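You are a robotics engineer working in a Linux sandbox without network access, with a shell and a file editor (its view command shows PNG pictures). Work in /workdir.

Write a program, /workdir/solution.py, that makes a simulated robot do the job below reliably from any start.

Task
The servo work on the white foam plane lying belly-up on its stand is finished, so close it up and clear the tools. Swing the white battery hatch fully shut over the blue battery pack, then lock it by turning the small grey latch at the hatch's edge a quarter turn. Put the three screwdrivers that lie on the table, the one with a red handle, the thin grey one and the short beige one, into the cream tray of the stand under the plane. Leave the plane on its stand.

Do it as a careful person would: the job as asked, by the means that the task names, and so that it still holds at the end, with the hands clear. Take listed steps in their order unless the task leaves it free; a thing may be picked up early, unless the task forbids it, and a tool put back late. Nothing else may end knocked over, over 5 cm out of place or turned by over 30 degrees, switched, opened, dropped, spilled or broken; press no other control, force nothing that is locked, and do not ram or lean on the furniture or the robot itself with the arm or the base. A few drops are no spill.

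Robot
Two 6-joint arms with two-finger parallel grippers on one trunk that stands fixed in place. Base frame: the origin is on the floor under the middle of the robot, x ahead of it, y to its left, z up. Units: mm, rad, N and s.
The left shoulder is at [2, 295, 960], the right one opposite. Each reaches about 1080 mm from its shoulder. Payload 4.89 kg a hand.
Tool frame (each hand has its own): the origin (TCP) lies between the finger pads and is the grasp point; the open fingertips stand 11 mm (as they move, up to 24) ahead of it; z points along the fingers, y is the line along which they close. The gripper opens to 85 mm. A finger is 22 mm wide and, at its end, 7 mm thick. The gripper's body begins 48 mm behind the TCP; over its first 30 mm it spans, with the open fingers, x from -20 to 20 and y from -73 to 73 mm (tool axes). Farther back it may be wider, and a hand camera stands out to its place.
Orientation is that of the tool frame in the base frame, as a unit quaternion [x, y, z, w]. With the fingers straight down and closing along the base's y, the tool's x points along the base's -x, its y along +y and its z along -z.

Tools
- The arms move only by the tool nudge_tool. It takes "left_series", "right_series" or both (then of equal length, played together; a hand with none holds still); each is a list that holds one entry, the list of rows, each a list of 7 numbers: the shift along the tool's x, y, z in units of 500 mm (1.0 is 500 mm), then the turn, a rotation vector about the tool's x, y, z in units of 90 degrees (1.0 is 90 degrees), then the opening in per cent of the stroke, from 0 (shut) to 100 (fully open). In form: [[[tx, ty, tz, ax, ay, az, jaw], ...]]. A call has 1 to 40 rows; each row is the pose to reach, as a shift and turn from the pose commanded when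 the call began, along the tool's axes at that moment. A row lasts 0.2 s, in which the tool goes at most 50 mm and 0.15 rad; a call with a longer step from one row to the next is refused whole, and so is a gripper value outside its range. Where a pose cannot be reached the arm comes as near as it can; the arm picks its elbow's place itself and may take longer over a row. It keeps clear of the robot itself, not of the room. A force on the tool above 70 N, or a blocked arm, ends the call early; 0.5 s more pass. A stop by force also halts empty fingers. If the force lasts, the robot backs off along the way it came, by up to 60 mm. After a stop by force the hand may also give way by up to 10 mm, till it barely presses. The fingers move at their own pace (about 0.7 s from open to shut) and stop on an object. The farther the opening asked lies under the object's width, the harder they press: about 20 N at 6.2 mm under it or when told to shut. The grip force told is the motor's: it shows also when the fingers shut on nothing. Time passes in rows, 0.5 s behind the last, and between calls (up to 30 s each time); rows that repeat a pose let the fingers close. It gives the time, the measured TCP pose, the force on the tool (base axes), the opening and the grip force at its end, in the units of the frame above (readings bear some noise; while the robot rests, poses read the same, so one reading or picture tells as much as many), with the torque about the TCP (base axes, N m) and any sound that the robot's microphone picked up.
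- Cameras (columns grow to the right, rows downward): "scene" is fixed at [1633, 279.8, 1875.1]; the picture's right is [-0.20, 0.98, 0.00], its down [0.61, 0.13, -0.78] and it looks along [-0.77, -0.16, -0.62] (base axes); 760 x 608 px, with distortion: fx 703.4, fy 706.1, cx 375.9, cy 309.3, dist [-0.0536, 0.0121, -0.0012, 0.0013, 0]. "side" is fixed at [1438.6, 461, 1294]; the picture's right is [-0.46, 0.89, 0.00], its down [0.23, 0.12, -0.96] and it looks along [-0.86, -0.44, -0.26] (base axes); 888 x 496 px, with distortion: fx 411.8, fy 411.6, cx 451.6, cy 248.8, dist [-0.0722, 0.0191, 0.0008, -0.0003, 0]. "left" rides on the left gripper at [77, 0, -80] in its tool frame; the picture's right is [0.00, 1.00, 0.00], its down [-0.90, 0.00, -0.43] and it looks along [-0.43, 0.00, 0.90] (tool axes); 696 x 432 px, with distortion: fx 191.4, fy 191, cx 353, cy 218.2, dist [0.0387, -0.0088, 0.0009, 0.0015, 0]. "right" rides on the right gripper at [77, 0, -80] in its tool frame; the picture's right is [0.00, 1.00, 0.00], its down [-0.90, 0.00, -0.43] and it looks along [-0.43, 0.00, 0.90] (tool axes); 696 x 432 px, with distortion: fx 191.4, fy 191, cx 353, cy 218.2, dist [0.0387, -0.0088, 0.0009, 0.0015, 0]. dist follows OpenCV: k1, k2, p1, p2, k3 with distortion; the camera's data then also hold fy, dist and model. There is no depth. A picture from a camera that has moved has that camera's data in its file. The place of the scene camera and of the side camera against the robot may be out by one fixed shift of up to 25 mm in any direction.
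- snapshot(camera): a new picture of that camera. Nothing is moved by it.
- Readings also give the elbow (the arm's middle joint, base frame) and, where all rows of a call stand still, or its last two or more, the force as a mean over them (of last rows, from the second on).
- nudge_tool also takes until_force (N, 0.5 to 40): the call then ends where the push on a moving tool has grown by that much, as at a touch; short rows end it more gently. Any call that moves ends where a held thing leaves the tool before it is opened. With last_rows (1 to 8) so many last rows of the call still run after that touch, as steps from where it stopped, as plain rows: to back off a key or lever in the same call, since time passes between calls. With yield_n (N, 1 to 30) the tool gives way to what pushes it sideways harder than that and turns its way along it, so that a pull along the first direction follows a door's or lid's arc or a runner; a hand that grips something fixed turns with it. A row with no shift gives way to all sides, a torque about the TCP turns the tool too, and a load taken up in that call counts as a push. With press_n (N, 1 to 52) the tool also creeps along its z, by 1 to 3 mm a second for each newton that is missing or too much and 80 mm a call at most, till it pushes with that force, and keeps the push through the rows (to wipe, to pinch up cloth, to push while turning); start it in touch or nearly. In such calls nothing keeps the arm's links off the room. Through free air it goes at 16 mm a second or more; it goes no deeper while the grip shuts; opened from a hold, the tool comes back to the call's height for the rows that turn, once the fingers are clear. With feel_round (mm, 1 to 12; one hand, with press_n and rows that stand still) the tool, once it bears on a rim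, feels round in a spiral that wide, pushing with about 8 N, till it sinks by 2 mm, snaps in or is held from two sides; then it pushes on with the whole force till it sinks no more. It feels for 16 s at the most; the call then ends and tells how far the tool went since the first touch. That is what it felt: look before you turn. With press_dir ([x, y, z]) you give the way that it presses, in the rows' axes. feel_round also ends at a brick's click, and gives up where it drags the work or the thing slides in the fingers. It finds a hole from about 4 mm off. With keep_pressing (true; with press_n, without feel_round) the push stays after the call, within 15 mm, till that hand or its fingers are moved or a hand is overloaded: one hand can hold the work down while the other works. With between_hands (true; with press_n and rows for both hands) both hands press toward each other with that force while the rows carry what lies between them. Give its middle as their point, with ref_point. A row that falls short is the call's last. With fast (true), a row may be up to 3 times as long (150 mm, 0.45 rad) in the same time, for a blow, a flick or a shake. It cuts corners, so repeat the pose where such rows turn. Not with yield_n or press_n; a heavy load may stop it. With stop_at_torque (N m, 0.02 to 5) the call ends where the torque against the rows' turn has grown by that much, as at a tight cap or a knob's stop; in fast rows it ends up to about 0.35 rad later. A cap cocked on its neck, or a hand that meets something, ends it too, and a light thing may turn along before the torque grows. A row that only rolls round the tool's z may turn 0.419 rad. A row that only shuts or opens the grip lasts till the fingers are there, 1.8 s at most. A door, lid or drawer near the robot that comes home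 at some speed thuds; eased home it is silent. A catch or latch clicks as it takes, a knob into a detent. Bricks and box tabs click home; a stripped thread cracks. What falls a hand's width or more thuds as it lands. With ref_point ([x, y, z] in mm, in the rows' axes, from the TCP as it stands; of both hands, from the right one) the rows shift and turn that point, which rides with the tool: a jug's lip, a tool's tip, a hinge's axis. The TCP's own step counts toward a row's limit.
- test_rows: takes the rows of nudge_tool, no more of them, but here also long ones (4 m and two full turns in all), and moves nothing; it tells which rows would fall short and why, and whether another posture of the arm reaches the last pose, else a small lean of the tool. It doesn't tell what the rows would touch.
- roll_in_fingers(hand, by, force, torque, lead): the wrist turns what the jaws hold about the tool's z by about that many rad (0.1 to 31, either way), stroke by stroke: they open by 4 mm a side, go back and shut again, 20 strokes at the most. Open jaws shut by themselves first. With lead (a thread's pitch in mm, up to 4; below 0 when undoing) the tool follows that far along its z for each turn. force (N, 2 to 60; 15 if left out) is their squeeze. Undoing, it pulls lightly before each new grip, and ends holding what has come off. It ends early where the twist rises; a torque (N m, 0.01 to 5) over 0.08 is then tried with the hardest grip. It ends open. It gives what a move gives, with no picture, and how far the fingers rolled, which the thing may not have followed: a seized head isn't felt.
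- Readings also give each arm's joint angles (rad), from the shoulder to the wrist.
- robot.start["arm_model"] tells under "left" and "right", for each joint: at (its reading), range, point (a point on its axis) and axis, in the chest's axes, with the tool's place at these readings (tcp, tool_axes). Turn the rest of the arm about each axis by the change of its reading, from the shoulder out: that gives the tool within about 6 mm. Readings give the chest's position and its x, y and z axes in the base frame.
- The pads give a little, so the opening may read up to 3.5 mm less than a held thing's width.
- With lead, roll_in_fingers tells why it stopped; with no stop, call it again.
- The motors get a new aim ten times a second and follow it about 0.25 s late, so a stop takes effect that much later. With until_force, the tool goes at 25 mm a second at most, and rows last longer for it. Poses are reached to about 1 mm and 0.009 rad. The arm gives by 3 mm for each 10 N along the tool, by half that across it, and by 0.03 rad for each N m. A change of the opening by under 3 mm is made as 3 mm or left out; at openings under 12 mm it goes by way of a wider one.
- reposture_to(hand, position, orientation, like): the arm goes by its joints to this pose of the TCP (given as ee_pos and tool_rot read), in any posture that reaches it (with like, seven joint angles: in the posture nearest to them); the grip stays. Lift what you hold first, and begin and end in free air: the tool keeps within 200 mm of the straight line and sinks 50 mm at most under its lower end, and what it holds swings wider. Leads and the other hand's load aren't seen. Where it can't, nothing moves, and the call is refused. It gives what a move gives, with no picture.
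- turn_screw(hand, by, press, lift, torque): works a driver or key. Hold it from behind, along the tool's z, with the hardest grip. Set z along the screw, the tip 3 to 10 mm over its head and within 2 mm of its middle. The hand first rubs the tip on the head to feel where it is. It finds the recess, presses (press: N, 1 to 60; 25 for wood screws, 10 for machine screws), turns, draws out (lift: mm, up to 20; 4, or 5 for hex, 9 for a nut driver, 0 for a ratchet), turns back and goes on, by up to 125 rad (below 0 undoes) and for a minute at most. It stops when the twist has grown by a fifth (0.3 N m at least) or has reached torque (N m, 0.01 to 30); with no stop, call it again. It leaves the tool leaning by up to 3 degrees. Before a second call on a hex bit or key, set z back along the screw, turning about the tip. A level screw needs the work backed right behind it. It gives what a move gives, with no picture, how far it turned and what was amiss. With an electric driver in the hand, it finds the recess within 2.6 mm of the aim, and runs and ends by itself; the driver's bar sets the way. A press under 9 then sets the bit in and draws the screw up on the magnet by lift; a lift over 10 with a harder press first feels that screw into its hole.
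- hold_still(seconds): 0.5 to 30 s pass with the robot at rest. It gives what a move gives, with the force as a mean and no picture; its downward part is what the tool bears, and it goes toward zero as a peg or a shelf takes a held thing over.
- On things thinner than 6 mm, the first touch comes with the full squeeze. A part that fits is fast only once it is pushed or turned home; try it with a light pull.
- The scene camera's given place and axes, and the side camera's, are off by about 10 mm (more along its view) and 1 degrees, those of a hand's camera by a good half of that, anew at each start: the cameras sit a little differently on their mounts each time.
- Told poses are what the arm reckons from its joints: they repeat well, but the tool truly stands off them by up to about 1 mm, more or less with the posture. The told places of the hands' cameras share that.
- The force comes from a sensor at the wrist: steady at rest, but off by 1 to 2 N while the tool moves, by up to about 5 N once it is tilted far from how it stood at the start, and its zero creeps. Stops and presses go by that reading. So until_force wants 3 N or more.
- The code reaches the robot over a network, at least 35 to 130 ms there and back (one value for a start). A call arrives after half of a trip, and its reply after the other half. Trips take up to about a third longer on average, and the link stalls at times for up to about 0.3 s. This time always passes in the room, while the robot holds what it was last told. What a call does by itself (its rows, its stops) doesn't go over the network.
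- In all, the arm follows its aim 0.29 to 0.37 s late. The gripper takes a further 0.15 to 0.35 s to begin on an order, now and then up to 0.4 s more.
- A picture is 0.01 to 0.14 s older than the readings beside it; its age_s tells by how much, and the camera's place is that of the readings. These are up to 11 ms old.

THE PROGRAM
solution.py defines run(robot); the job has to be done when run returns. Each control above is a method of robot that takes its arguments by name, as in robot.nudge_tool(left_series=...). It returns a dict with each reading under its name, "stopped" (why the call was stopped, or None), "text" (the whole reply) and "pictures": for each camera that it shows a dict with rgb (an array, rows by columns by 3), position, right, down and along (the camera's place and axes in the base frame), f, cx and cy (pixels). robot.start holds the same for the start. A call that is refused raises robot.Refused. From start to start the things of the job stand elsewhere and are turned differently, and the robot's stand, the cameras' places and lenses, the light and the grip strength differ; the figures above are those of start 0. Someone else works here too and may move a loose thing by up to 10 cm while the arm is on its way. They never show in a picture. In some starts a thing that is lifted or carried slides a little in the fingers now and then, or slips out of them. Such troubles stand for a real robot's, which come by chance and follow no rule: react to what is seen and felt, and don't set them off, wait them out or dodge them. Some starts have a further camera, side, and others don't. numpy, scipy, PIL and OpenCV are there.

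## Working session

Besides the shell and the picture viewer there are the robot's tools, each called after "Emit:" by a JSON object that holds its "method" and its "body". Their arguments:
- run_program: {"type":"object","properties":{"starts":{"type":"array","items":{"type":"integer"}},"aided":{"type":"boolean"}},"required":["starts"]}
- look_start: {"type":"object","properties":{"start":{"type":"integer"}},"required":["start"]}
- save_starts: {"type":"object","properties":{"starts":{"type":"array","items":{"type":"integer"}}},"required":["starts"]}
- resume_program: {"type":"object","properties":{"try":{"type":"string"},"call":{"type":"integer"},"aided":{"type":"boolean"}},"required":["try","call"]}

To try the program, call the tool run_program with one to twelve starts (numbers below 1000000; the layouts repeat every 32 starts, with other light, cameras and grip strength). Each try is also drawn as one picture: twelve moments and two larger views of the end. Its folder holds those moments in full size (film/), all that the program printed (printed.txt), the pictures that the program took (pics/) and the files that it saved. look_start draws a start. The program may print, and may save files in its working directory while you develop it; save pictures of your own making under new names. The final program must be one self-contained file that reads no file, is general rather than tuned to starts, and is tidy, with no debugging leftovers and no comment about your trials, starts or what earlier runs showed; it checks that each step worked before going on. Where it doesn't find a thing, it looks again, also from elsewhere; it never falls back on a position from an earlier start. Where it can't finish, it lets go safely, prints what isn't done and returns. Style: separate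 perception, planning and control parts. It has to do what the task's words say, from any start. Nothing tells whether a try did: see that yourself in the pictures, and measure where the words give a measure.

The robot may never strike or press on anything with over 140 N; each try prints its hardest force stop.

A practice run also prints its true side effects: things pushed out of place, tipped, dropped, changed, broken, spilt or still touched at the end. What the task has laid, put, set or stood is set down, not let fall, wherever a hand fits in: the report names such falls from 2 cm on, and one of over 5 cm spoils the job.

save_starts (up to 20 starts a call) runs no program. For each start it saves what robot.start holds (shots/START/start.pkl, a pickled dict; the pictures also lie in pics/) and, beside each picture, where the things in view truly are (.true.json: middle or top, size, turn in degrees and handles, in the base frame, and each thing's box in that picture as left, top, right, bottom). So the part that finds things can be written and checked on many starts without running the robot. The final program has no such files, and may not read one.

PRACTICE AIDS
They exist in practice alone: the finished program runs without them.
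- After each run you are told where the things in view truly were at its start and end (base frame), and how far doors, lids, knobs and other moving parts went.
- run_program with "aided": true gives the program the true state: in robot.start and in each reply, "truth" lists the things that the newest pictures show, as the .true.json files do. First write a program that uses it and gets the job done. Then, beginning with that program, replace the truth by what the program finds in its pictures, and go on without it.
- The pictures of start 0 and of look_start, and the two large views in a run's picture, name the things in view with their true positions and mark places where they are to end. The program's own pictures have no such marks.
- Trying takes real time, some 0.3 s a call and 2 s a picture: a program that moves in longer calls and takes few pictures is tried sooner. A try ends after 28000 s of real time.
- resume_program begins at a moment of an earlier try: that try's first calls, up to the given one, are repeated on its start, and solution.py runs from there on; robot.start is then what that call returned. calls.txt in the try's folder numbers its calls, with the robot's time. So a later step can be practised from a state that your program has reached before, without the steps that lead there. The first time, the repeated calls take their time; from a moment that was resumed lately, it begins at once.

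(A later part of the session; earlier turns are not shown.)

```bash
cd /workdir && sed -n 1,420p solution.py
```

```text
"""Shut and lock the foam plane's battery hatch, then put the three screwdrivers into the tray of its stand.

The right hand swings the hatch shut and turns the latch; the left hand then clears the table.

Perception  fits the outlines of the plane, the tray and the screwdrivers to pictures from the hand cameras.
Planning    chooses grasps, places and ways that keep the arms clear of the plane, the stand and the tray.
Control     makes the moves, feels for each contact, checks each step by touch or sight, and repeats it if need be.

Lengths are in mm and angles in degrees, unless noted. Frames and poses are 4 x 4 matrices.
"""
import itertools
from collections import namedtuple

import cv2
import numpy as np
from scipy.optimize import least_squares
from scipy.spatial.transform import Rotation


# ======================================================================== geometry

def unit(v):
    v = np.asarray(v, float)
    return v / np.linalg.norm(v, axis=-1, keepdims=True)


def pose(position=(0, 0, 0), rotation=None):
    """A 4 x 4 pose; a stack of positions and rotations gives a stack of poses."""
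    position = np.asarray(position, float)
    out = np.zeros(position.shape[:-1] + (4, 4))
    out[..., :3, :3] = np.eye(3) if rotation is None else rotation
    out[..., :3, 3] = position
    out[..., 3, 3] = 1
    return out


def turned(axes, *degrees):
    """The rotation by these angles about the named axes, each carried along by those before it."""
    return Rotation.from_euler(axes.upper(), degrees, degrees=True).as_matrix().reshape(3, 3)


def displaced(steps):
    """Poses from rows of a shift (mm) and a rotation vector (degrees)."""
    steps = np.asarray(steps, float)
    return pose(steps[..., :3], Rotation.from_rotvec(np.radians(steps[..., 3:])).as_matrix())


def apply(poses, points):
    """The points, given in the frame of each pose, in the frame that the poses are given in."""
    points = np.asarray(points, float)
    shift = poses[..., :3, 3] if points.ndim == 1 else poses[..., None, :3, 3]
    return points @ np.swapaxes(poses[..., :3, :3], -1, -2) + shift


def heading(frame):
    """Direction of a frame's x axis on the floor plan, in degrees."""
    return np.degrees(np.arctan2(frame[1, 0], frame[0, 0]))


def levelled(frame):
    return pose(frame[:3, 3], turned("z", heading(frame)))


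def wrapped(degrees):
    return (degrees + 180) % 360 - 180


def fingers_down(yaw, pitch=0.0, roll=0.0):
    """Tool rotation with the fingers down and its x along yaw, then tipped about its y and its x."""
    return turned("zx", yaw, 180) @ turned("yx", pitch, roll)


# ======================================================================== perception: pictures

class View:
    """A picture with the place that it was taken from."""

    def __init__(self, picture):
        self.rgb = np.asarray(picture["rgb"], np.float32)
        self.focal = np.array([picture["f"], picture.get("fy", picture["f"])])
        self.centre = np.array([picture["cx"], picture["cy"]])
        self.dist = np.asarray(picture.get("dist", np.zeros(5)), float)
        axes = Rotation.from_matrix(np.column_stack([picture[k] for k in ("right", "down", "along")]))
        self.told = pose(picture["position"], axes.as_matrix())
        self.pose = self.told
        grey = self.rgb.mean(axis=2)
        red, green, blue = np.moveaxis(np.log(self.rgb + 12), 2, 0)
        ground = np.float32(cv2.medianBlur(np.uint8(grey + 0.5), 7))
        self.channels = {"light": grey / max(np.percentile(grey, 90), 1.0),
                         "streaks": np.abs(np.log((grey + 12) / (ground + 12))),        # thin things, dark or glinting
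                         "warmth": red - blue, "pinkness": red + blue - 2 * green}
        self.clear = np.ones(grey.shape, np.float32)
        self._smoothed = {}

    def pixels(self, local):
        """Pixel places of points in the camera's frame; those out of its field land off the picture."""
        depth = np.maximum(local[..., 2], 1e-3)
        x, y = np.clip(local[..., 0] / depth, -2.2, 2.2), np.clip(local[..., 1] / depth, -1.5, 1.5)
        k1, k2, p1, p2, k3 = self.dist
        r2 = x * x + y * y
        gain = 1 + r2 * (k1 + r2 * (k2 + r2 * k3))
        u = self.focal[0] * (x * gain + 2 * p1 * x * y + p2 * (r2 + 2 * x * x)) + self.centre[0]
        v = self.focal[1] * (y * gain + 2 * p2 * x * y + p1 * (r2 + 2 * y * y)) + self.centre[1]
        return np.where(r2 < 4.6, u, -9).astype(np.float32), v.astype(np.float32)

    def project(self, frames, points):
        return self.pixels(apply(np.linalg.inv(self.pose) @ frames, points))

    def rays(self, pixels):
        """Directions, in the camera's frame and with z = 1, of the rays through these pixels."""
        matrix = np.array([[self.focal[0], 0, self.centre[0]], [0, self.focal[1], self.centre[1]], [0, 0, 1]])
        flat = cv2.undistortPoints(np.asarray(pixels, float).reshape(-1, 1, 2), matrix, self.dist)[:, 0]
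        return np.column_stack([flat, np.ones(len(flat))])

    def sample(self, channel, sigma, frames, points):
        """A smoothed channel at these points of each frame; NaN off the picture and behind the robot's fingers."""
        if (channel, sigma) not in self._smoothed:
            smooth = cv2.GaussianBlur(self.channels[channel], (0, 0), sigma)
            self._smoothed[channel, sigma] = np.where(self.clear > 0, smooth, np.nan).astype(np.float32)
        return cv2.remap(self._smoothed[channel, sigma], *self.project(frames, points), cv2.INTER_LINEAR,
                         borderMode=cv2.BORDER_CONSTANT, borderValue=np.nan)


class Outline:
    """Edges of a thing in its own frame: points, each with the direction in which a picture's channel rises."""

    def __init__(self, channel="light"):
        self.channel, self.points, self.rising = channel, np.zeros((0, 3)), np.zeros((0, 3))

    def add(self, points, rising):
        self.points = np.vstack([self.points, points])
        self.rising = np.vstack([self.rising, np.broadcast_to(unit(rising), np.shape(points))])
        return self

    def edge(self, start, end, rising, count):
        return self.add(np.linspace(start, end, count), rising)

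    def line(self, start, end, across, count, sign=1):
        """A dark line (or a light one, with sign -1); across reaches from its middle to one side."""
        across = np.asarray(across, float)
        for side in (across, -across):
            self.edge(start + side, end + side, sign * side, count)
        return self

    def ring(self, centre, first, second, count, sign=1):
        """An ellipse with these half axes, dark inside (or light, with sign -1)."""
        angles = np.arange(count)[:, None] * 2 * np.pi / count
        spokes = np.cos(angles) * first + np.sin(angles) * second
        return self.add(centre + spokes, sign * spokes)

    def contrasts(self, view, frames, reach, sigma):
        """For each frame and point, by how much the channel rises; NaN where it is not in view."""
        both = np.vstack([self.points + reach * self.rising, self.points - reach * self.rising])
        values = view.sample(self.channel, sigma, frames, both)
        return values[:, :len(self.points)] - values[:, len(self.points):]

    def score(self, views, frames, reach, sigma, full=0.25):
        """How well the edges show in the views with the thing at each of the frames, from -1 to 1."""
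        return np.mean([np.nan_to_num(np.tanh(self.contrasts(view, frames, reach, sigma) / full)).mean(axis=1)
                        for view in views], axis=0)

    def best(self, views, frames, reach, sigma, count):
        """So many of the frames as score best."""
        return frames[np.argsort(-in_batches(lambda batch: self.score(views, batch, reach, sigma), frames))[:count]]


def in_batches(function, frames):
    return np.concatenate([function(frames[i:i + 4000]) for i in range(0, len(frames), 4000)])


def climb(score, frame, spread, rounds=12, tries=120):
    """The frame near the given one that scores best; spread is the search's width in mm and degrees."""
    random = np.random.default_rng(0)
    mean, shape = np.zeros(6), np.diag(np.asarray(spread, float))
    for _ in range(rounds):
        steps = mean + random.normal(size=(tries, len(shape))) @ shape
        steps[0] = mean
        best = steps[np.argsort(-score(frame @ displaced(steps)))[:tries // 8]]
        shape = np.linalg.qr(np.vstack([0.75 * (best - mean) / np.sqrt(len(best)), 0.55 * shape]), mode="r")
        mean = best.mean(axis=0)
    frame = frame @ displaced(mean)
    return frame, float(score(frame[None])[0])


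# ======================================================================== perception: the hand camera's mount

TOLD_MOUNT = pose((77, 0, -80.4), turned("yz", -25.47, 90))     # the camera in the tool frame, as told
PAD_TIP = 11.0                                                  # open fingertips, ahead of the TCP
STROKE = 85.0                                                   # between the open fingers


def fingertip(opening):
    """How far the fingertips stand ahead of the TCP at this opening."""
    return np.interp(opening, (0, 15, 30, 45, 60, 72, 85), (24.2, 24.0, 23.0, 21.6, 19.3, 16.0, PAD_TIP))


def pad_outline(opening):
    """The silhouette of both open finger pads as the hand's camera sees it, in the tool frame."""
    outline, half = Outline(), opening / 2
    for side in (1, -1):
        inner, outer = side * half, side * (half + 6.6)
        outline.edge((-11, inner, PAD_TIP - 32), (-11, inner, PAD_TIP - 5), (-1, -side, 0), 14)
        outline.edge((-6, inner, PAD_TIP), (6, inner, PAD_TIP), (0, -side / 2, 1), 8)
        outline.edge((11, outer, PAD_TIP - 9), (11, outer, PAD_TIP - 5), (1, side, 0), 4)
        outline.edge((9.7, inner + side, PAD_TIP - 1.2), (9.7, outer - side, PAD_TIP - 1.2), (1, 0, 1), 6)
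    return outline


def matched_rays(views):
    """Rays to the same spots of the room in pairs of views: (first view, second view, rays, rays)."""
    sift, found = cv2.SIFT_create(contrastThreshold=0.02, enable_precise_upscale=True), []
    for view in views:
        points, looks = sift.detectAndCompute(np.uint8(255 * (view.rgb.mean(axis=2) / 255) ** 0.7), None)
        if looks is not None and len(looks) > 20:
            found.append((view, np.array([p.pt for p in points]), np.sqrt(looks / looks.sum(axis=1, keepdims=True))))
    pairs = []
    for (one, at_one, looks_one), (two, at_two, looks_two) in itertools.combinations(found, 2):
        likeness = looks_one @ looks_two.T
        partner, gaps = likeness.argmax(axis=1), 1 - np.sort(likeness, axis=1)[:, -2:]
        keep = (likeness.argmax(axis=0)[partner] == np.arange(len(partner))) & (gaps[:, 1] < 0.64 * gaps[:, 0])
        keep &= np.linalg.norm(at_one - at_two[partner], axis=1) > 3
        if keep.sum() > 8 and np.linalg.norm(one.told[:3, 3] - two.told[:3, 3]) > 25:
            pairs.append((one, two, one.rays(at_one[keep]), two.rays(at_two[partner[keep]])))
    return pairs


def ray_misses(pairs, correction):
    """By how many pixels matched rays miss each other if the camera sits off its told place by correction."""
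    misses = []
    for one, two, rays_one, rays_two in pairs:
        step = np.linalg.inv(two.told @ correction) @ one.told @ correction
        essential = np.cross(step[:3, 3], step[:3, :3], axisb=0).T
        lines_two, lines_one = rays_one @ essential.T, rays_two @ essential
        size = np.sqrt((lines_two[:, :2] ** 2 + lines_one[:, :2] ** 2).sum(axis=1))
        misses.append(one.focal[0] * (rays_two * lines_two).sum(axis=1) / size)
    return np.concatenate(misses)


def find_mount(pictures, opening):
    """Where a hand's camera truly sits in the tool frame, from pictures taken with open fingers from several places.

    The pads, which stand still in the pictures, give its place; the room, which moves, gives its axes. For that the
    hand has to have shifted between the pictures, not only turned.
    """
    views = [View(picture) for picture in pictures]
    still = View(pictures[0])
    still.channels["light"], still.pose = np.mean([view.channels["light"] for view in views], axis=0), np.eye(4)
    pads, pairs = pad_outline(opening), matched_rays(views)

    def fit_place(tool, spread):
        return climb(lambda frames: pads.score([still], frames, 0.5, 0.7, 0.5), tool, [spread] * 3 + [0] * 3)

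    def about_tips(angles):
        return pose((0, 0, PAD_TIP)) @ displaced([0, 0, 0, *angles]) @ pose((0, 0, -PAD_TIP))

    shifts = np.array(list(itertools.product(range(-24, 25, 2), range(-24, 25, 2), range(-34, 35, 2))), float)
    tool, score = fit_place(pads.best([still], np.linalg.inv(TOLD_MOUNT) @ pose(shifts), 2, 1.5, 1)[0], 1.5)
    for softness in (2.0, 0.5) if pairs else ():
        def misses(angles):
            return np.r_[ray_misses(pairs, np.linalg.inv(tool @ about_tips(angles) @ TOLD_MOUNT)), angles]
        tool = tool @ about_tips(least_squares(misses, np.zeros(3), loss="cauchy", f_scale=softness).x)
        tool, score = fit_place(tool, 0.5)
    return np.linalg.inv(tool), score


def hand_view(picture, mount, opening):
    """A hand camera's picture, put at its true place and with the fingers masked out."""
    view = View(picture)
    view.pose = view.told @ np.linalg.inv(TOLD_MOUNT) @ mount
    height, width = view.clear.shape
    grid = np.stack(np.meshgrid(np.arange(1.5, width, 4), np.arange(1.5, height, 4)), axis=-1)
    rays, hidden = view.rays(grid) @ mount[:3, :3].T, False
    for x in (-12, 0, 12):
        _, y, z = (mount[:3, 3] + rays * (x - mount[0, 3]) / np.minimum(rays[:, :1], -1e-3)).T
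        beside, knuckle = np.abs(y) - opening / 2, np.maximum(fingertip(opening) - 25 - z, 0)
        between = (beside <= -2.5 - knuckle / 3) & (z >= -44)
        hidden |= (z < fingertip(opening) + 2.5) & (beside < 10 + 1.5 * knuckle) & ~between
    clear = np.float32(~hidden).reshape(grid.shape[:2])
    view.clear = cv2.resize(clear, (width, height), interpolation=cv2.INTER_NEAREST)
    return view


# ======================================================================== perception: plane, hatch and latch
# The plane's frame has its origin in the latch's pivot, level with the shut hatch; x points to the nose, z up.

VENTS = ((-105.5, -18.7, 10.4), (-150.0, -24.4, 7.8), (-188.0, -28.6, 6.0))     # holes in the belly: x, z, radius
HINGE = np.array([0.0, -45.3, -1.2])                                            # a point on the hatch's hinge line


def plane_outline():
    """The wire of the landing gear, the holes in the belly, the wheels' hubs and the sides of the fuselage."""
    outline = Outline()
    for side in (1, -1):
        outline.line((-21, side * 4, -5.1), (-21, side * 13, -5.1), (1.2, 0, 0), 6)
        outline.line((-21.4, side * 35, 1.7), (-27.2, side * 95, 56), (1.5, 0, 0), 8)
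    for x, z, radius in VENTS:
        outline.ring((x, 0, z), (radius, 0, 0.1 * radius), (0, radius, 0), 12)
    for side in (1, -1):
        outline.ring((-28.3, side * 117.3, 69.8), (13.6, 0, 0), (0, 0, 13.6), 12, -1)
        outline.edge((-260, side * 23.6, -45), (-190, side * 33.6, -45), (0, -side, 0), 6)
        outline.edge((-170, side * 30.6, -28), (-100, side * 38.9, -28), (0, -side, 0), 6)
        outline.edge((-80, side * 36, -12), (-35, side * 40, -12), (0, -side, 0), 4)
    return outline


def dark_spots(view, count):
    """Pixel places of the most striking round dark spots."""
    smooth = cv2.GaussianBlur(view.channels["light"], (0, 0), 4.5)
    xx, yy, xy = (cv2.Sobel(smooth, cv2.CV_32F, *order) for order in ((2, 0), (0, 2), (1, 1)))
    strength = np.where(xx > 0, xx * yy - xy * xy, 0) * view.clear
    rows, columns = np.nonzero(strength == cv2.dilate(strength, np.ones((13, 13))))
    best = np.argsort(-strength[rows, columns])[:count]
    return np.column_stack([columns[best], rows[best]])


def fit_plane(views, guess, spread=1.0):
    """The plane's frame near the guess, and how well it fits."""
    outline = plane_outline()
    guess, _ = climb(lambda frames: outline.score(views, frames, 3, 1.5), guess, spread * np.array([6, 6, 8, 3, 3, 3]))
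    return climb(lambda frames: outline.score(views, frames, 1.2, 0.7, 0.4), guess, (1.5, 1.5, 2, 1, 1, 1))


def find_plane(views):
    """The plane's frame and how well it fits. Each dark spot is tried as the first hole, at any height and turn."""
    outline, seen = plane_outline(), views[0]
    rays = seen.rays(dark_spots(seen, 20)) @ seen.pose[:3, :3].T
    rays = rays[rays[:, 2] < -0.5]
    holes = seen.pose[:3, 3] + np.concatenate([rays * drop / -rays[:, 2:] for drop in np.geomspace(150, 520, 30)])
    turns = displaced([(0, 0, 0, 0, 0, yaw) for yaw in range(0, 360, 5)]) @ pose((-VENTS[0][0], 0, -VENTS[0][1]))
    frames = (pose(holes)[:, None] @ turns).reshape(-1, 4, 4)
    frames = outline.best([seen], frames, 5, 2.5, 2000)
    return max((fit_plane(views, frame) for frame in outline.best(views, frames, 5, 2.5, 3)), key=lambda fit: fit[1])


def hatch_frame(plane, angle):
    """The plane's frame, swung about the hinge with the hatch."""
    return plane @ pose(HINGE, turned("x", angle)) @ pose(-HINGE)


def hatch_angle(views, plane):
    """How far the hatch stands open, in degrees, by its free edge, its two ends and its slots."""
    outline = Outline()
    for first, last in ((14, 58), (100, 142)):
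        outline.edge((first, 43.6, 0), (last, 43.6, 0), (0, -1, 0), 10)
    outline.edge((9.3, -15, -1), (9.3, 41, -1), (1, 0, 0), 10).edge((146, -15, -1), (146, 41, -1), (-1, 0, 0), 10)
    for x in (111.3, 119.3, 127.3):
        outline.line((x, -14, 0), (x, 14, 0), (1.8, 0, 0), 3)
    angles = np.arange(-5, 170, 0.5)
    frames = np.array([hatch_frame(plane, angle) for angle in angles])
    scores = [np.nan_to_num(np.tanh(np.abs(outline.contrasts(view, frames, 1.2, 0.7)) / 0.12)) for view in views]
    return angles[np.mean(scores, axis=(0, 2)).argmax()]


def latch_angle(views, plane):
    """How far the grey latch's tongue is turned away from the hatch, in degrees: 0 is locked, 90 is open."""
    tongue = Outline().line((8, 0, 1.5), (16, 0, 1.5), (0, 5.2, 0), 9)
    tongue.edge((17.2, -4, 1.5), (17.2, 4, 1.5), (1, 0, 0), 9)
    angles = np.arange(-30, 120, 0.5)
    turns = displaced([(0, 0, 0, 0, 0, angle) for angle in angles])
    off_the_gap = np.abs(apply(turns, tongue.points)[..., 0] - 6.7) > 4
    contrasts = np.nan_to_num([np.tanh(tongue.contrasts(view, plane @ turns, 1.0, 0.7) / 0.25) for view in views])
    return angles[((contrasts.mean(axis=0) * off_the_gap).sum(axis=1) / (off_the_gap.sum(axis=1) + 2)).argmax()]


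# ======================================================================== perception: the tray and the screwdrivers
# The tray's frame has its origin in the middle of its rim; x points to the plane's nose, z up.
# A screwdriver's frame has its origin on its axis, where the handle is gripped; x points to the tip, z up.

TRAY_HALF = np.array([106.0, 150.0])
TRAY_FLOOR, TABLE = -25.0, -54.0                                # heights in the tray's frame
WHOLE_TABLE = ((-350, 300), (-50, 700))                         # extents in the tray's x and y
BY_THE_TRAY = ((-200, 100), (60, 360))

# Its handle's colour is told by how much warmer it is than the cloth, and how much warmer and pinker than the tray.
Screwdriver = namedtuple("Screwdriver", "name butt neck tip radius warmth tint")
BEIGE = Screwdriver("short beige screwdriver", -21, 31, 70, 6.5, 0.2, (0.05, 0.05))
GREY = Screwdriver("thin grey screwdriver", -34, 37, 122, 8.3, 0.14, (-0.04, 0.05))
RED = Screwdriver("red screwdriver", -41, 46, 119, 10.0, 0.9, (0.8, 0.9))


def find_tray(views, guess, leeway):
    """The cream tray's frame, sought within the leeway (x, y, z) round the guess, and how well it fits."""
    x, y = TRAY_HALF
    cream = Outline("warmth").edge((-x, 10 - y, 0), (-x, y - 10, 0), (1, 0, 0), 24)
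    cream.edge((10 - x, -y, 0), (x - 10, -y, 0), (0, 1, 0), 10).edge((10 - x, y, 0), (x - 10, y, 0), (0, -1, 0), 16)
    cream.edge((10 - x, y - 2, -34), (x - 10, y - 2, -34), (0, -1, 0), 10)
    rim = Outline().edge((-x, 0, 0), (-x, y - 10, 0), (1, 0, 0), 12).edge((x, 0, 0), (x, y - 30, 0), (-1, 0, 0), 12)
    rim.line((10 - x, y - 1, 0), (x - 10, y - 1, 0), (0, 1.3, 0), 12, -1)

    def score(frames):
        return cream.score(views, frames, 2, 1.0, 0.1) + rim.score(views, frames, 1, 0.7)

    spans = [range(-far, far + 1, step) for far, step in zip(leeway, (6, 6, 10))]
    steps = list(itertools.product(*spans, [0], [0], range(-8, 9, 4)))
    tray = cream.best(views, guess @ displaced(steps), 6, 1.5, 1)[0]
    spread = np.array([2, 2, min(leeway[2], 3), 0, 0, 1])
    tray, _ = climb(lambda frames: cream.score(views, frames, 4, 1.5, 0.1), tray, 2 * spread)
    return climb(score, tray, spread)


def screwdriver_parts(tool):
    """Outlines of the handle's sides and ends, which are warmer in colour than the cloth, and of the shaft.

    The last two are the shaft's root and the whole shaft, which may stick out over the table's edge; either will do.
    """
    butt, neck, radius = tool.butt, tool.neck, tool.radius
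    sides = [Outline("warmth").edge((butt + 5, side * radius, 0), (neck - 12, side * radius, 0), (0, -side, 0), 8)
             for side in (1, -1)]
    ends = [Outline("warmth").edge((butt, -radius / 3, 0), (butt, radius / 3, 0), (1, 0, 0), 3),
            Outline("warmth").edge((neck - 2, -radius / 2, 0), (neck - 2, radius / 2, 0), (-1, 0, 0), 2)]
    shafts = [Outline("streaks").line((neck + 5, 0, 0), (end, 0, 0), (0, 2.2, 0), 12, -1)
              for end in (neck + 30, tool.tip - 8)]
    return sides + ends + shafts


def part_scores(tool, parts, views, frames, reach):
    """For each part and frame, how clearly the part shows in those views that have it in sight."""
    scores = []
    for part in parts:
        full = 0.7 * tool.warmth if part.channel == "warmth" else 0.05
```

Emit:
{"method": "run_program", "body": {"starts": [527,546,581,616,651,690,725,760,795,830,833,877]}}

```text
start 527: the program ran to its end; ended at 307 s after 151 calls; force stops 0; side effects: none; picture: runs/019_start527/film.png
truly, at the start (base frame, mm): battery hatch middle [721.0, -140.0, 1166.0], turned to 80.0 degrees (shut 0.0, open 165.0); hatch latch middle [650.0, -86.0, 1131.0], turned to 90.0 degrees (shut 0.0, open 90.0); flat screwdriver middle [779.0, 285.0, 770.0], turned -34.0 degrees; parts tray middle [741.0, -72.0, 797.0], turned 168.0 degrees; fine screwdriver middle [716.0, 232.0, 768.0], turned 135.0 degrees; pocket screwdriver middle [640.0, 166.0, 766.0], turned 135.0 degrees; elevator link adjuster middle [246.0, -55.0, 1092.0], turned to 360.0 degrees (shut 0.0, open 1080.0); left main wheel middle [603.0, -210.0, 1194.0], turned to -0.2 degrees (shut 0.0, open 360.0); elevator middle [209.0, -11.0, 1068.0], turned to 3.0 degrees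 (shut 0.0, open 30.0); rudder link adjuster middle [255.0, 10.0, 1033.0], turned to -360.0 degrees (shut 0.0, open 1080.0); right main wheel middle [646.0, 38.0, 1200.0], turned to -0.2 degrees (shut 0.0, open 360.0); foam trainer plane middle [589.0, -76.0, 1037.0], turned 170.0 degrees; battery strap middle [692.0, -115.0, 1086.0], its own corners [[696.0, -130.0, 1064.0], [680.0, -127.0, 1065.0], [688.0, -88.0, 1090.0], [704.0, -91.0, 1089.0]], 79% lying open; rudder middle [181.0, -3.0, 976.0], turned to -3.0 degrees (shut 0.0, open 35.0); hook-and-loop tab middle [698.0, -79.0, 1087.0], turned 170.0 degrees; battery pack middle [694.0, -108.0, 1074.0], turned 170.0 degrees
truly, at the end (base frame, mm): battery hatch middle [728.0, -101.0, 1121.0], turned to -0.0 degrees (shut 0.0, open 165.0); hatch latch middle [652.0, -87.0, 1131.0], turned to 89.4 degrees (shut 0.0, open 90.0); flat screwdriver middle [680.0, -1.0, 798.0], turned -102.0 degrees; parts tray middle [742.0, -72.0, 797.0], turned 168.0 degrees; fine screwdriver middle [728.0, -9.0, 797.0], turned -102.0 degrees; pocket screwdriver middle [708.0, 15.0, 795.0], turned -100.0 degrees; left main wheel middle [605.0, -212.0, 1192.0], turned to -0.1 degrees (shut 0.0, open 360.0); right main wheel middle [648.0, 36.0, 1201.0], turned to -0.1 degrees (shut 0.0, open 360.0); elevator trim slider middle [942.0, 111.0, 815.0], slid to 0.0 (shut -9.0, open 9.0); foam trainer plane middle [591.0, -76.0, 1037.0], turned 170.0 degrees; elevator stick middle [960.0, 80.0, 831.0], turned to -0.0 degrees (shut 0.0, open 25.0); servo tester knob middle [890.0, 390.0, 785.0], turned to -120.0 degrees (shut -120.0, open 120.0); servo horn middle [849.0, 424.0, 788.0], turned to -45.0 degrees (shut 0.0, open 60.0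); transmitter power switch middle [984.0, 124.0, 814.0], slid to 11.0 (shut 0.0, open 11.0); servo tester middle [884.0, 396.0, 773.0], turned 135.0 degrees; aileron gimbal middle [960.0, 80.0, 802.0], turned to 0.0 degrees (shut 0.0, open 25.0)
truly, parts that move: battery hatch turns from 0 (shut) to 165 (open) degrees: 80 at the start, -0 to 80 on the way, -0 at the end; hatch latch turns from 0 (shut) to 90 (open) degrees: 90 at the start, 89.4 to 90 on the way, 89.4 at the end; elevator link adjuster turns from 0 (shut) to 1080 (open) degrees: 360 at the start, 360 to 360 on the way, 360 at the end; left main wheel turns from 0 (shut) to 360 (open) degrees: -0.2 at the start, -0.2 to -0.1 on the way, -0.1 at the end; elevator turns from 0 (shut) to 30 (open) degrees: 3 at the start, 3 to 3.4 on the way, 3.4 at the end; rudder link adjuster turns from 0 (shut) to 1080 (open) degrees: -360 at the start, -360 to -360 on the way, -360 at the end; right main wheel turns from 0 (shut) to 360 (open) degrees: -0.2 at the start, -0.2 to -0.1 on the way, -0.1 at the end; rudder turns from 0 (shut) to 35 (open) degrees: -3 at the start, -3 to -3 on the way, -3 at the end
Not done: locking the hatch: the latch would not turn

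start 546: the program ran to its end; ended at 244 s after 109 calls; force stops 0; side effects: none; picture: runs/019_start546/film.png
truly, at the start (base frame, mm): battery hatch middle [721.0, -140.0, 1166.0], turned to 80.0 degrees (shut 0.0, open 165.0); hatch latch middle [650.0, -86.0, 1131.0], turned to 90.0 degrees (shut 0.0, open 90.0); flat screwdriver middle [823.0, 315.0, 770.0], turned -37.0 degrees; parts tray middle [741.0, -72.0, 797.0], turned 168.0 degrees; fine screwdriver middle [716.0, 232.0, 768.0], turned 135.0 degrees; pocket screwdriver middle [640.0, 166.0, 766.0], turned 135.0 degrees; left main wheel middle [603.0, -210.0, 1194.0], turned to -0.2 degrees (shut 0.0, open 360.0); elevator link adjuster middle [246.0, -55.0, 1092.0], turned to 360.0 degrees (shut 0.0, open 1080.0); right main wheel middle [646.0, 38.0, 1200.0], turned to -0.2 degrees (shut 0.0, open 360.0); elevator middle [209.0, -11.0, 1068.0], turned to 3.0 degrees (shut 0.0, open 30.0); rudder link adjuster middle [255.0, 10.0, 1033.0], turned to -360.0 degrees (shut 0.0, open 1080.0); rudder middle [181.0, -3.0, 976.0], turned to -3.0 degrees (shut 0.0, open 35.0); foam trainer plane middle [589.0, -76.0, 1037.0], turned 170.0 degrees; battery strap middle [692.0, -115.0, 1086.0], its own corners [[696.0, -130.0, 1064.0], [680.0, -127.0, 1065.0], [688.0, -88.0, 1090.0], [704.0, -91.0, 1089.0]], 79% lying open; battery pack middle [694.0, -108.0, 1074.0], turned 170.0 degrees
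truly, at the end (base frame, mm): battery hatch middle [726.0, -100.0, 1121.0], turned to -0.0 degrees (shut 0.0, open 165.0); hatch latch middle [652.0, -90.0, 1131.0], turned to 0.2 degrees (shut 0.0, open 90.0); flat screwdriver middle [667.0, 2.0, 798.0], turned -102.0 degrees; parts tray middle [739.0, -70.0, 797.0], turned 169.0 degrees; fine screwdriver middle [722.0, -6.0, 797.0], turned -103.0 degrees; pocket screwdriver middle [707.0, 17.0, 795.0], turned -106.0 degrees; left main wheel middle [602.0, -210.0, 1193.0], turned to -0.0 degrees (shut 0.0, open 360.0); right main wheel middle [646.0, 38.0, 1200.0], turned to -0.0 degrees (shut 0.0, open 360.0); elevator trim slider middle [942.0, 111.0, 815.0], slid to 0.0 (shut -9.0, open 9.0); foam trainer plane middle [589.0, -76.0, 1037.0], turned 170.0 degrees; elevator stick middle [960.0, 80.0, 831.0], turned to -0.0 degrees (shut 0.0, open 25.0); servo tester knob middle [890.0, 390.0, 785.0], turned to -120.0 degrees (shut -120.0, open 120.0); servo horn middle [849.0, 424.0, 788.0], turned to -45.0 degrees (shut 0.0, open 60.0); transmitter power switch middle [984.0, 124.0, 814.0], slid to 11.0 (shut 0.0, open 11.0); servo tester middle [884.0, 396.0, 773.0], turned 135.0 degrees; aileron gimbal middle [960.0, 80.0, 802.0], turned to 0.0 degrees (shut 0.0, open 25.0)
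truly, parts that move: battery hatch turns from 0 (shut) to 165 (open) degrees: 80 at the start, -0 to 80 on the way, -0 at the end; hatch latch turns from 0 (shut) to 90 (open) degrees: 90 at the start, 0.2 to 90 on the way, 0.2 at the end; left main wheel turns from 0 (shut) to 360 (open) degrees: -0.2 at the start, -0.2 to -0 on the way, -0 at the end; elevator link adjuster turns from 0 (shut) to 1080 (open) degrees: 360 at the start, 360 to 360 on the way, 360 at the end; right main wheel turns from 0 (shut) to 360 (open) degrees: -0.2 at the start, -0.2 to -0 on the way, -0 at the end; elevator turns from 0 (shut) to 30 (open) degrees: 3 at the start, 3 to 3.4 on the way, 3.4 at the end; rudder link adjuster turns from 0 (shut) to 1080 (open) degrees: -360 at the start, -360 to -360 on the way, -360 at the end; rudder turns from 0 (shut) to 35 (open) degrees: -3 at the start, -3 to -3 on the way, -3 at the end
The hatch is shut and locked, and the three screwdrivers lie in the tray.

start 581: the program ran to its end; ended at 245 s after 109 calls; force stops 0; side effects: none; picture: runs/019_start581/film.png
truly, at the start (base frame, mm): battery hatch middle [721.0, -140.0, 1166.0], turned to 80.0 degrees (shut 0.0, open 165.0); hatch latch middle [650.0, -86.0, 1131.0], turned to 90.0 degrees (shut 0.0, open 90.0); flat screwdriver middle [839.0, 259.0, 770.0], turned -8.0 degrees; parts tray middle [741.0, -72.0, 797.0], turned 168.0 degrees; fine screwdriver middle [716.0, 232.0, 768.0], turned 135.0 degrees; pocket screwdriver middle [640.0, 166.0, 766.0], turned 135.0 degrees; elevator link adjuster middle [246.0, -55.0, 1092.0], turned to 360.0 degrees (shut 0.0, open 1080.0); left main wheel middle [603.0, -210.0, 1194.0], turned to -0.2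 degrees (shut 0.0, open 360.0); elevator middle [209.0, -11.0, 1068.0], turned to 3.0 degrees (shut 0.0, open 30.0); right main wheel middle [646.0, 38.0, 1200.0], turned to -0.2 degrees (shut 0.0, open 360.0); rudder link adjuster middle [255.0, 10.0, 1033.0], turned to -360.0 degrees (shut 0.0, open 1080.0); foam trainer plane middle [589.0, -76.0, 1037.0], turned 170.0 degrees; battery strap middle [692.0, -115.0, 1086.0], its own corners [[696.0, -130.0, 1064.0], [680.0, -127.0, 1065.0], [688.0, -88.0, 1090.0], [704.0, -91.0, 1089.0]], 79% lying open; rudder middle [181.0, -3.0, 976.0], turned to -3.0 degrees (shut 0.0, open 35.0); battery pack middle [694.0, -108.0, 1074.0], turned 170.0 degrees
truly, at the end (base frame, mm): battery hatch middle [726.0, -100.0, 1121.0], turned to -0.0 degrees (shut 0.0, open 165.0); hatch latch middle [653.0, -90.0, 1131.0], turned to 0.7 degrees (shut 0.0, open 90.0); flat screwdriver middle [680.0, 0.0, 798.0], turned -101.0 degrees; parts tray middle [740.0, -70.0, 797.0], turned 169.0 degrees; fine screwdriver middle [728.0, -7.0, 797.0], turned -101.0 degrees; pocket screwdriver middle [711.0, 18.0, 795.0], turned -103.0 degrees; left main wheel middle [603.0, -211.0, 1193.0], turned to -0.1 degrees (shut 0.0, open 360.0); right main wheel middle [646.0, 38.0, 1200.0], turned to -0.1 degrees (shut 0.0, open 360.0); elevator trim slider middle [942.0, 111.0, 815.0], slid to 0.0 (shut -9.0, open 9.0); foam trainer plane middle [589.0, -76.0, 1037.0], turned 170.0 degrees; elevator stick middle [960.0, 80.0, 831.0], turned to -0.0 degrees (shut 0.0, open 25.0); servo tester knob middle [890.0, 390.0, 785.0], turned to -120.0 degrees (shut -120.0, open 120.0); servo horn middle [849.0, 424.0, 788.0], turned to -45.0 degrees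 (shut 0.0, open 60.0); transmitter power switch middle [984.0, 124.0, 814.0], slid to 11.0 (shut 0.0, open 11.0); battery strap middle [692.0, -115.0, 1085.0], its own corners [[696.0, -130.0, 1064.0], [681.0, -127.0, 1065.0], [688.0, -88.0, 1090.0], [704.0, -91.0, 1089.0]], 79% lying open; servo tester middle [884.0, 396.0, 773.0], turned 135.0 degrees
truly, parts that move: battery hatch turns from 0 (shut) to 165 (open) degrees: 80 at the start, -0 to 80 on the way, -0 at the end; hatch latch turns from 0 (shut) to 90 (open) degrees: 90 at the start, 0.7 to 90 on the way, 0.7 at the end; elevator link adjuster turns from 0 (shut) to 1080 (open) degrees: 360 at the start, 360 to 360 on the way, 360 at the end; left main wheel turns from 0 (shut) to 360 (open) degrees: -0.2 at the start, -0.2 to -0.1 on the way, -0.1 at the end; elevator turns from 0 (shut) to 30 (open) degrees: 3 at the start, 3 to 3.4 on the way, 3.4 at the end; right main wheel turns from 0 (shut) to 360 (open) degrees: -0.2 at the start, -0.2 to -0.1 on the way, -0.1 at the end; rudder link adjuster turns from 0 (shut) to 1080 (open) degrees: -360 at the start, -360 to -360 on the way, -360 at the end; rudder turns from 0 (shut) to 35 (open) degrees: -3 at the start, -3 to -3 on the way, -3 at the end
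The hatch is shut and locked, and the three screwdrivers lie in the tray.

start 616: the program ran to its end; ended at 390 s after 183 calls; force stops 0; side effects: none; picture: runs/019_start616/film.png
truly, at the start (base frame, mm): battery hatch middle [686.0, -105.0, 1166.0], turned to 80.0 degrees (shut 0.0, open 165.0); hatch latch middle [615.0, -51.0, 1131.0], turned to 90.0 degrees (shut 0.0, open 90.0); flat screwdriver middle [717.0, 370.0, 770.0], turned 170.0 degrees; parts tray middle [705.0, -36.0, 797.0], turned 168.0 degrees; fine screwdriver middle [681.0, 267.0, 768.0], turned 135.0 degrees; pocket screwdriver middle [605.0, 202.0, 766.0], turned 135.0 degrees; right main wheel middle [611.0, 73.0, 1200.0], turned to -0.2 degrees (shut 0.0, open 360.0); elevator link adjuster middle [211.0, -20.0, 1092.0], turned to 360.0 degrees (shut 0.0, open 1080.0); elevator middle [173.0, 25.0, 1068.0], turned to 3.0 degrees (shut 0.0, open 30.0); left main wheel middle [567.0, -175.0, 1194.0], turned to -0.2 degrees (shut 0.0, open 360.0)
truly, at the end (base frame, mm): battery hatch middle [691.0, -66.0, 1121.0], turned to -0.0 degrees (shut 0.0, open 165.0); hatch latch middle [617.0, -55.0, 1131.0], turned to 0.4 degrees (shut 0.0, open 90.0); flat screwdriver middle [639.0, 33.0, 798.0], turned -103.0 degrees; parts tray middle [702.0, -36.0, 797.0], turned 169.0 degrees; fine screwdriver middle [692.0, 27.0, 797.0], turned -102.0 degrees; pocket screwdriver middle [673.0, 59.0, 795.0], turned -101.0 degrees; left main wheel middle [567.0, -176.0, 1192.0], turned to -0.0 degrees (shut 0.0, open 360.0); right main wheel middle [610.0, 72.0, 1200.0], turned to -0.0 degrees (shut 0.0, open 360.0); elevator trim slider middle [907.0, 146.0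, 815.0], slid to 0.0 (shut -9.0, open 9.0); foam trainer plane middle [553.0, -41.0, 1037.0], turned 170.0 degrees; elevator stick middle [925.0, 115.0, 831.0], turned to -0.0 degrees (shut 0.0, open 25.0); servo tester knob middle [855.0, 425.0, 785.0], turned to -120.0 degrees (shut -120.0, open 120.0); servo horn middle [813.0, 459.0, 788.0], turned to -45.0 degrees (shut 0.0, open 60.0); transmitter power switch middle [949.0, 160.0, 814.0], slid to 11.0 (shut 0.0, open 11.0); servo tester middle [849.0, 431.0, 773.0], turned 135.0 degrees; aileron gimbal middle [925.0, 115.0, 802.0], turned to 0.0 degrees (shut 0.0, open 25.0)
truly, parts that move: battery hatch turns from 0 (shut) to 165 (open) degrees: 80 at the start, -0 to 80 on the way, -0 at the end; hatch latch turns from 0 (shut) to 90 (open) degrees: 90 at the start, 0.4 to 90 on the way, 0.4 at the end; right main wheel turns from 0 (shut) to 360 (open) degrees: -0.2 at the start, -0.2 to -0 on the way, -0 at the end; elevator link adjuster turns from 0 (shut) to 1080 (open) degrees: 360 at the start, 360 to 360 on the way, 360 at the end; elevator turns from 0 (shut) to 30 (open) degrees: 3 at the start, 3 to 3.4 on the way, 3.4 at the end; left main wheel turns from 0 (shut) to 360 (open) degrees: -0.2 at the start, -0.2 to -0 on the way, -0 at the end; nose wheel turns from 0 (shut) to 360 (open) degrees: -0.2 at the start, -0.2 to -0.1 on the way, -0.1 at the end; nose gear turns from 0 (shut) to 40 (open) degrees: 0 at the start, 0 to 0 on the way, 0 at the end
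The hatch is shut and locked, and the three screwdrivers lie in the tray.

start 651: the program ran to its end; ended at 233 s after 109 calls; force stops 0; side effects: none; picture: runs/019_start651/film.png
truly, at the start (base frame, mm): battery hatch middle [721.0, -140.0, 1166.0], turned to 80.0 degrees (shut 0.0, open 165.0); hatch latch middle [650.0, -86.0, 1131.0], turned to 90.0 degrees (shut 0.0, open 90.0); flat screwdriver middle [820.0, 279.0, 770.0], turned -55.0 degrees; parts tray middle [741.0, -72.0, 797.0], turned 168.0 degrees; fine screwdriver middle [716.0, 232.0, 768.0], turned 135.0 degrees; pocket screwdriver middle [640.0, 166.0, 766.0], turned 135.0 degrees; elevator link adjuster middle [246.0, -55.0, 1092.0], turned to 360.0 degrees (shut 0.0, open 1080.0); left main wheel middle [603.0, -210.0, 1194.0], turned to -0.2 degrees (shut 0.0, open 360.0); elevator middle [209.0, -11.0, 1068.0], turned to 3.0 degrees (shut 0.0, open 30.0); right main wheel middle [646.0, 38.0, 1200.0], turned to -0.2 degrees (shut 0.0, open 360.0); foam trainer plane middle [589.0, -76.0, 1037.0], turned 170.0 degrees; battery strap middle [692.0, -115.0, 1086.0], its own corners [[696.0, -130.0, 1064.0], [680.0, -127.0, 1065.0], [688.0, -88.0, 1090.0], [704.0, -91.0, 1089.0]], 79% lying open; hook-and-loop tab middle [698.0, -79.0, 1087.0], turned 170.0 degrees; battery pack middle [694.0, -108.0, 1074.0], turned 170.0 degrees; rudder middle [181.0, -3.0, 976.0], turned to -3.0 degrees (shut 0.0, open 35.0)
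truly, at the end (base frame, mm): battery hatch middle [726.0, -100.0, 1121.0], turned to -0.0 degrees (shut 0.0, open 165.0); hatch latch middle [652.0, -90.0, 1131.0], turned to 0.3 degrees (shut 0.0, open 90.0); flat screwdriver middle [679.0, -1.0, 798.0], turned -102.0 degrees; parts tray middle [741.0, -71.0, 797.0], turned 168.0 degrees; fine screwdriver middle [729.0, -8.0, 797.0], turned -101.0 degrees; pocket screwdriver middle [708.0, 18.0, 795.0], turned -99.0 degrees; left main wheel middle [603.0, -210.0, 1193.0], turned to -0.1 degrees (shut 0.0, open 360.0); right main wheel middle [646.0, 38.0, 1200.0], turned to -0.1 degrees (shut 0.0, open 360.0); elevator trim slider middle [942.0, 111.0, 815.0], slid to 0.0 (shut -9.0, open 9.0); foam trainer plane middle [589.0, -76.0, 1037.0], turned 170.0 degrees; elevator stick middle [960.0, 80.0, 831.0], turned to -0.0 degrees (shut 0.0, open 25.0); servo tester knob middle [890.0, 390.0, 785.0], turned to -120.0 degrees (shut -120.0, open 120.0); servo horn middle [849.0, 424.0, 788.0], turned to -45.0 degrees (shut 0.0, open 60.0); transmitter power switch middle [984.0, 124.0, 814.0], slid to 11.0 (shut 0.0, open 11.0); servo tester middle [884.0, 396.0, 773.0], turned 135.0 degrees; aileron gimbal middle [960.0, 80.0, 802.0], turned to 0.0 degrees (shut 0.0, open 25.0)
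truly, parts that move: battery hatch turns from 0 (shut) to 165 (open) degrees: 80 at the start, -0 to 80 on the way, -0 at the end; hatch latch turns from 0 (shut) to 90 (open) degrees: 90 at the start, 0.3 to 90 on the way, 0.3 at the end; elevator link adjuster turns from 0 (shut) to 1080 (open) degrees: 360 at the start, 360 to 360 on the way, 360 at the end; left main wheel turns from 0 (shut) to 360 (open) degrees: -0.2 at the start, -0.2 to -0.1 on the way, -0.1 at the end; elevator turns from 0 (shut) to 30 (open) degrees: 3 at the start, 3 to 3.4 on the way, 3.4 at the end; right main wheel turns from 0 (shut) to 360 (open) degrees: -0.2 at the start, -0.2 to -0.1 on the way, -0.1 at the end; rudder turns from 0 (shut) to 35 (open) degrees: -3 at the start, -3 to -3 on the way, -3 at the end; nose wheel turns from 0 (shut) to 360 (open) degrees: -0.2 at the start, -0.2 to -0.1 on the way, -0.1 at the end
The hatch is shut and locked, and the three screwdrivers lie in the tray.

start 690: the program ran to its end; ended at 250 s after 108 calls; force stops 0; side effects: none; picture: runs/019_start690/film.png
truly, at the start (base frame, mm): battery hatch middle [721.0, -140.0, 1166.0], turned to 80.0 degrees (shut 0.0, open 165.0); hatch latch middle [650.0, -86.0, 1131.0], turned to 90.0 degrees (shut 0.0, open 90.0); flat screwdriver middle [766.0, 304.0, 770.0], turned 125.0 degrees; parts tray middle [741.0, -72.0, 797.0], turned 168.0 degrees; fine screwdriver middle [716.0, 232.0, 768.0], turned 135.0 degrees; pocket screwdriver middle [640.0, 166.0, 766.0], turned 135.0 degrees; elevator link adjuster middle [246.0, -55.0, 1092.0], turned to 360.0 degrees (shut 0.0, open 1080.0); elevator middle [209.0, -11.0, 1068.0], turned to 3.0 degrees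 (shut 0.0, open 30.0); right main wheel middle [646.0, 38.0, 1200.0], turned to -0.2 degrees (shut 0.0, open 360.0); rudder middle [181.0, -3.0, 976.0], turned to -3.0 degrees (shut 0.0, open 35.0)
truly, at the end (base frame, mm): battery hatch middle [726.0, -100.0, 1121.0], turned to -0.0 degrees (shut 0.0, open 165.0); hatch latch middle [652.0, -90.0, 1131.0], turned to 0.5 degrees (shut 0.0, open 90.0); flat screwdriver middle [678.0, 1.0, 798.0], turned -102.0 degrees; parts tray middle [739.0, -70.0, 797.0], turned 169.0 degrees; fine screwdriver middle [728.0, -7.0, 797.0], turned -101.0 degrees; pocket screwdriver middle [711.0, 18.0, 795.0], turned -102.0 degrees; left main wheel middle [603.0, -211.0, 1193.0], turned to -0.1 degrees (shut 0.0, open 360.0); right main wheel middle [646.0, 38.0, 1200.0], turned to -0.0 degrees (shut 0.0, open 360.0); elevator trim slider middle [942.0, 111.0, 815.0], slid to 0.0 (shut -9.0, open 9.0); foam trainer plane middle [589.0, -76.0, 1037.0], turned 170.0 degrees; elevator stick middle [960.0, 80.0, 831.0], turned to -0.0 degrees (shut 0.0, open 25.0); servo tester knob middle [890.0, 390.0, 785.0], turned to -120.0 degrees (shut -120.0, open 120.0); servo horn middle [849.0, 424.0, 788.0], turned to -45.0 degrees (shut 0.0, open 60.0); transmitter power switch middle [984.0, 124.0, 814.0], slid to 11.0 (shut 0.0, open 11.0); servo tester middle [884.0, 396.0, 773.0], turned 135.0 degrees; aileron gimbal middle [960.0, 80.0, 802.0], turned to 0.0 degrees (shut 0.0, open 25.0)
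truly, parts that move: battery hatch turns from 0 (shut) to 165 (open) degrees: 80 at the start, -0 to 80 on the way, -0 at the end; hatch latch turns from 0 (shut) to 90 (open) degrees: 90 at the start, 0.5 to 90 on the way, 0.5 at the end; elevator link adjuster turns from 0 (shut) to 1080 (open) degrees: 360 at the start, 360 to 360 on the way, 360 at the end; elevator turns from 0 (shut) to 30 (open) degrees: 3 at the start, 3 to 3.4 on the way, 3.4 at the end; right main wheel turns from 0 (shut) to 360 (open) degrees: -0.2 at the start, -0.2 to -0 on the way, -0 at the end; rudder turns from 0 (shut) to 35 (open) degrees: -3 at the start, -3 to -3 on the way, -3 at the end; left main wheel turns from 0 (shut) to 360 (open) degrees: -0.2 at the start, -0.2 to -0.1 on the way, -0.1 at the end; nose wheel turns from 0 (shut) to 360 (open) degrees: -0.2 at the start, -0.2 to -0.1 on the way, -0.1 at the end
The hatch is shut and locked, and the three screwdrivers lie in the tray.

start 725: the program ran to its end; ended at 287 s after 129 calls; force stops 0; side effects: none; picture: runs/019_start725/film.png
truly, at the start (base frame, mm): battery hatch middle [721.0, -140.0, 1166.0], turned to 80.0 degrees (shut 0.0, open 165.0); hatch latch middle [650.0, -86.0, 1131.0], turned to 90.0 degrees (shut 0.0, open 90.0); flat screwdriver middle [737.0, 335.0, 770.0], turned -34.0 degrees; parts tray middle [741.0, -72.0, 797.0], turned 168.0 degrees; fine screwdriver middle [716.0, 232.0, 768.0], turned 135.0 degrees; pocket screwdriver middle [640.0, 166.0, 766.0], turned 135.0 degrees; elevator link adjuster middle [246.0, -55.0, 1092.0], turned to 360.0 degrees (shut 0.0, open 1080.0); right main wheel middle [646.0, 38.0, 1200.0], turned to -0.2 degrees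 (shut 0.0, open 360.0); elevator middle [209.0, -11.0, 1068.0], turned to 3.0 degrees (shut 0.0, open 30.0); rudder link adjuster middle [255.0, 10.0, 1033.0], turned to -360.0 degrees (shut 0.0, open 1080.0); rudder middle [181.0, -3.0, 976.0], turned to -3.0 degrees (shut 0.0, open 35.0)
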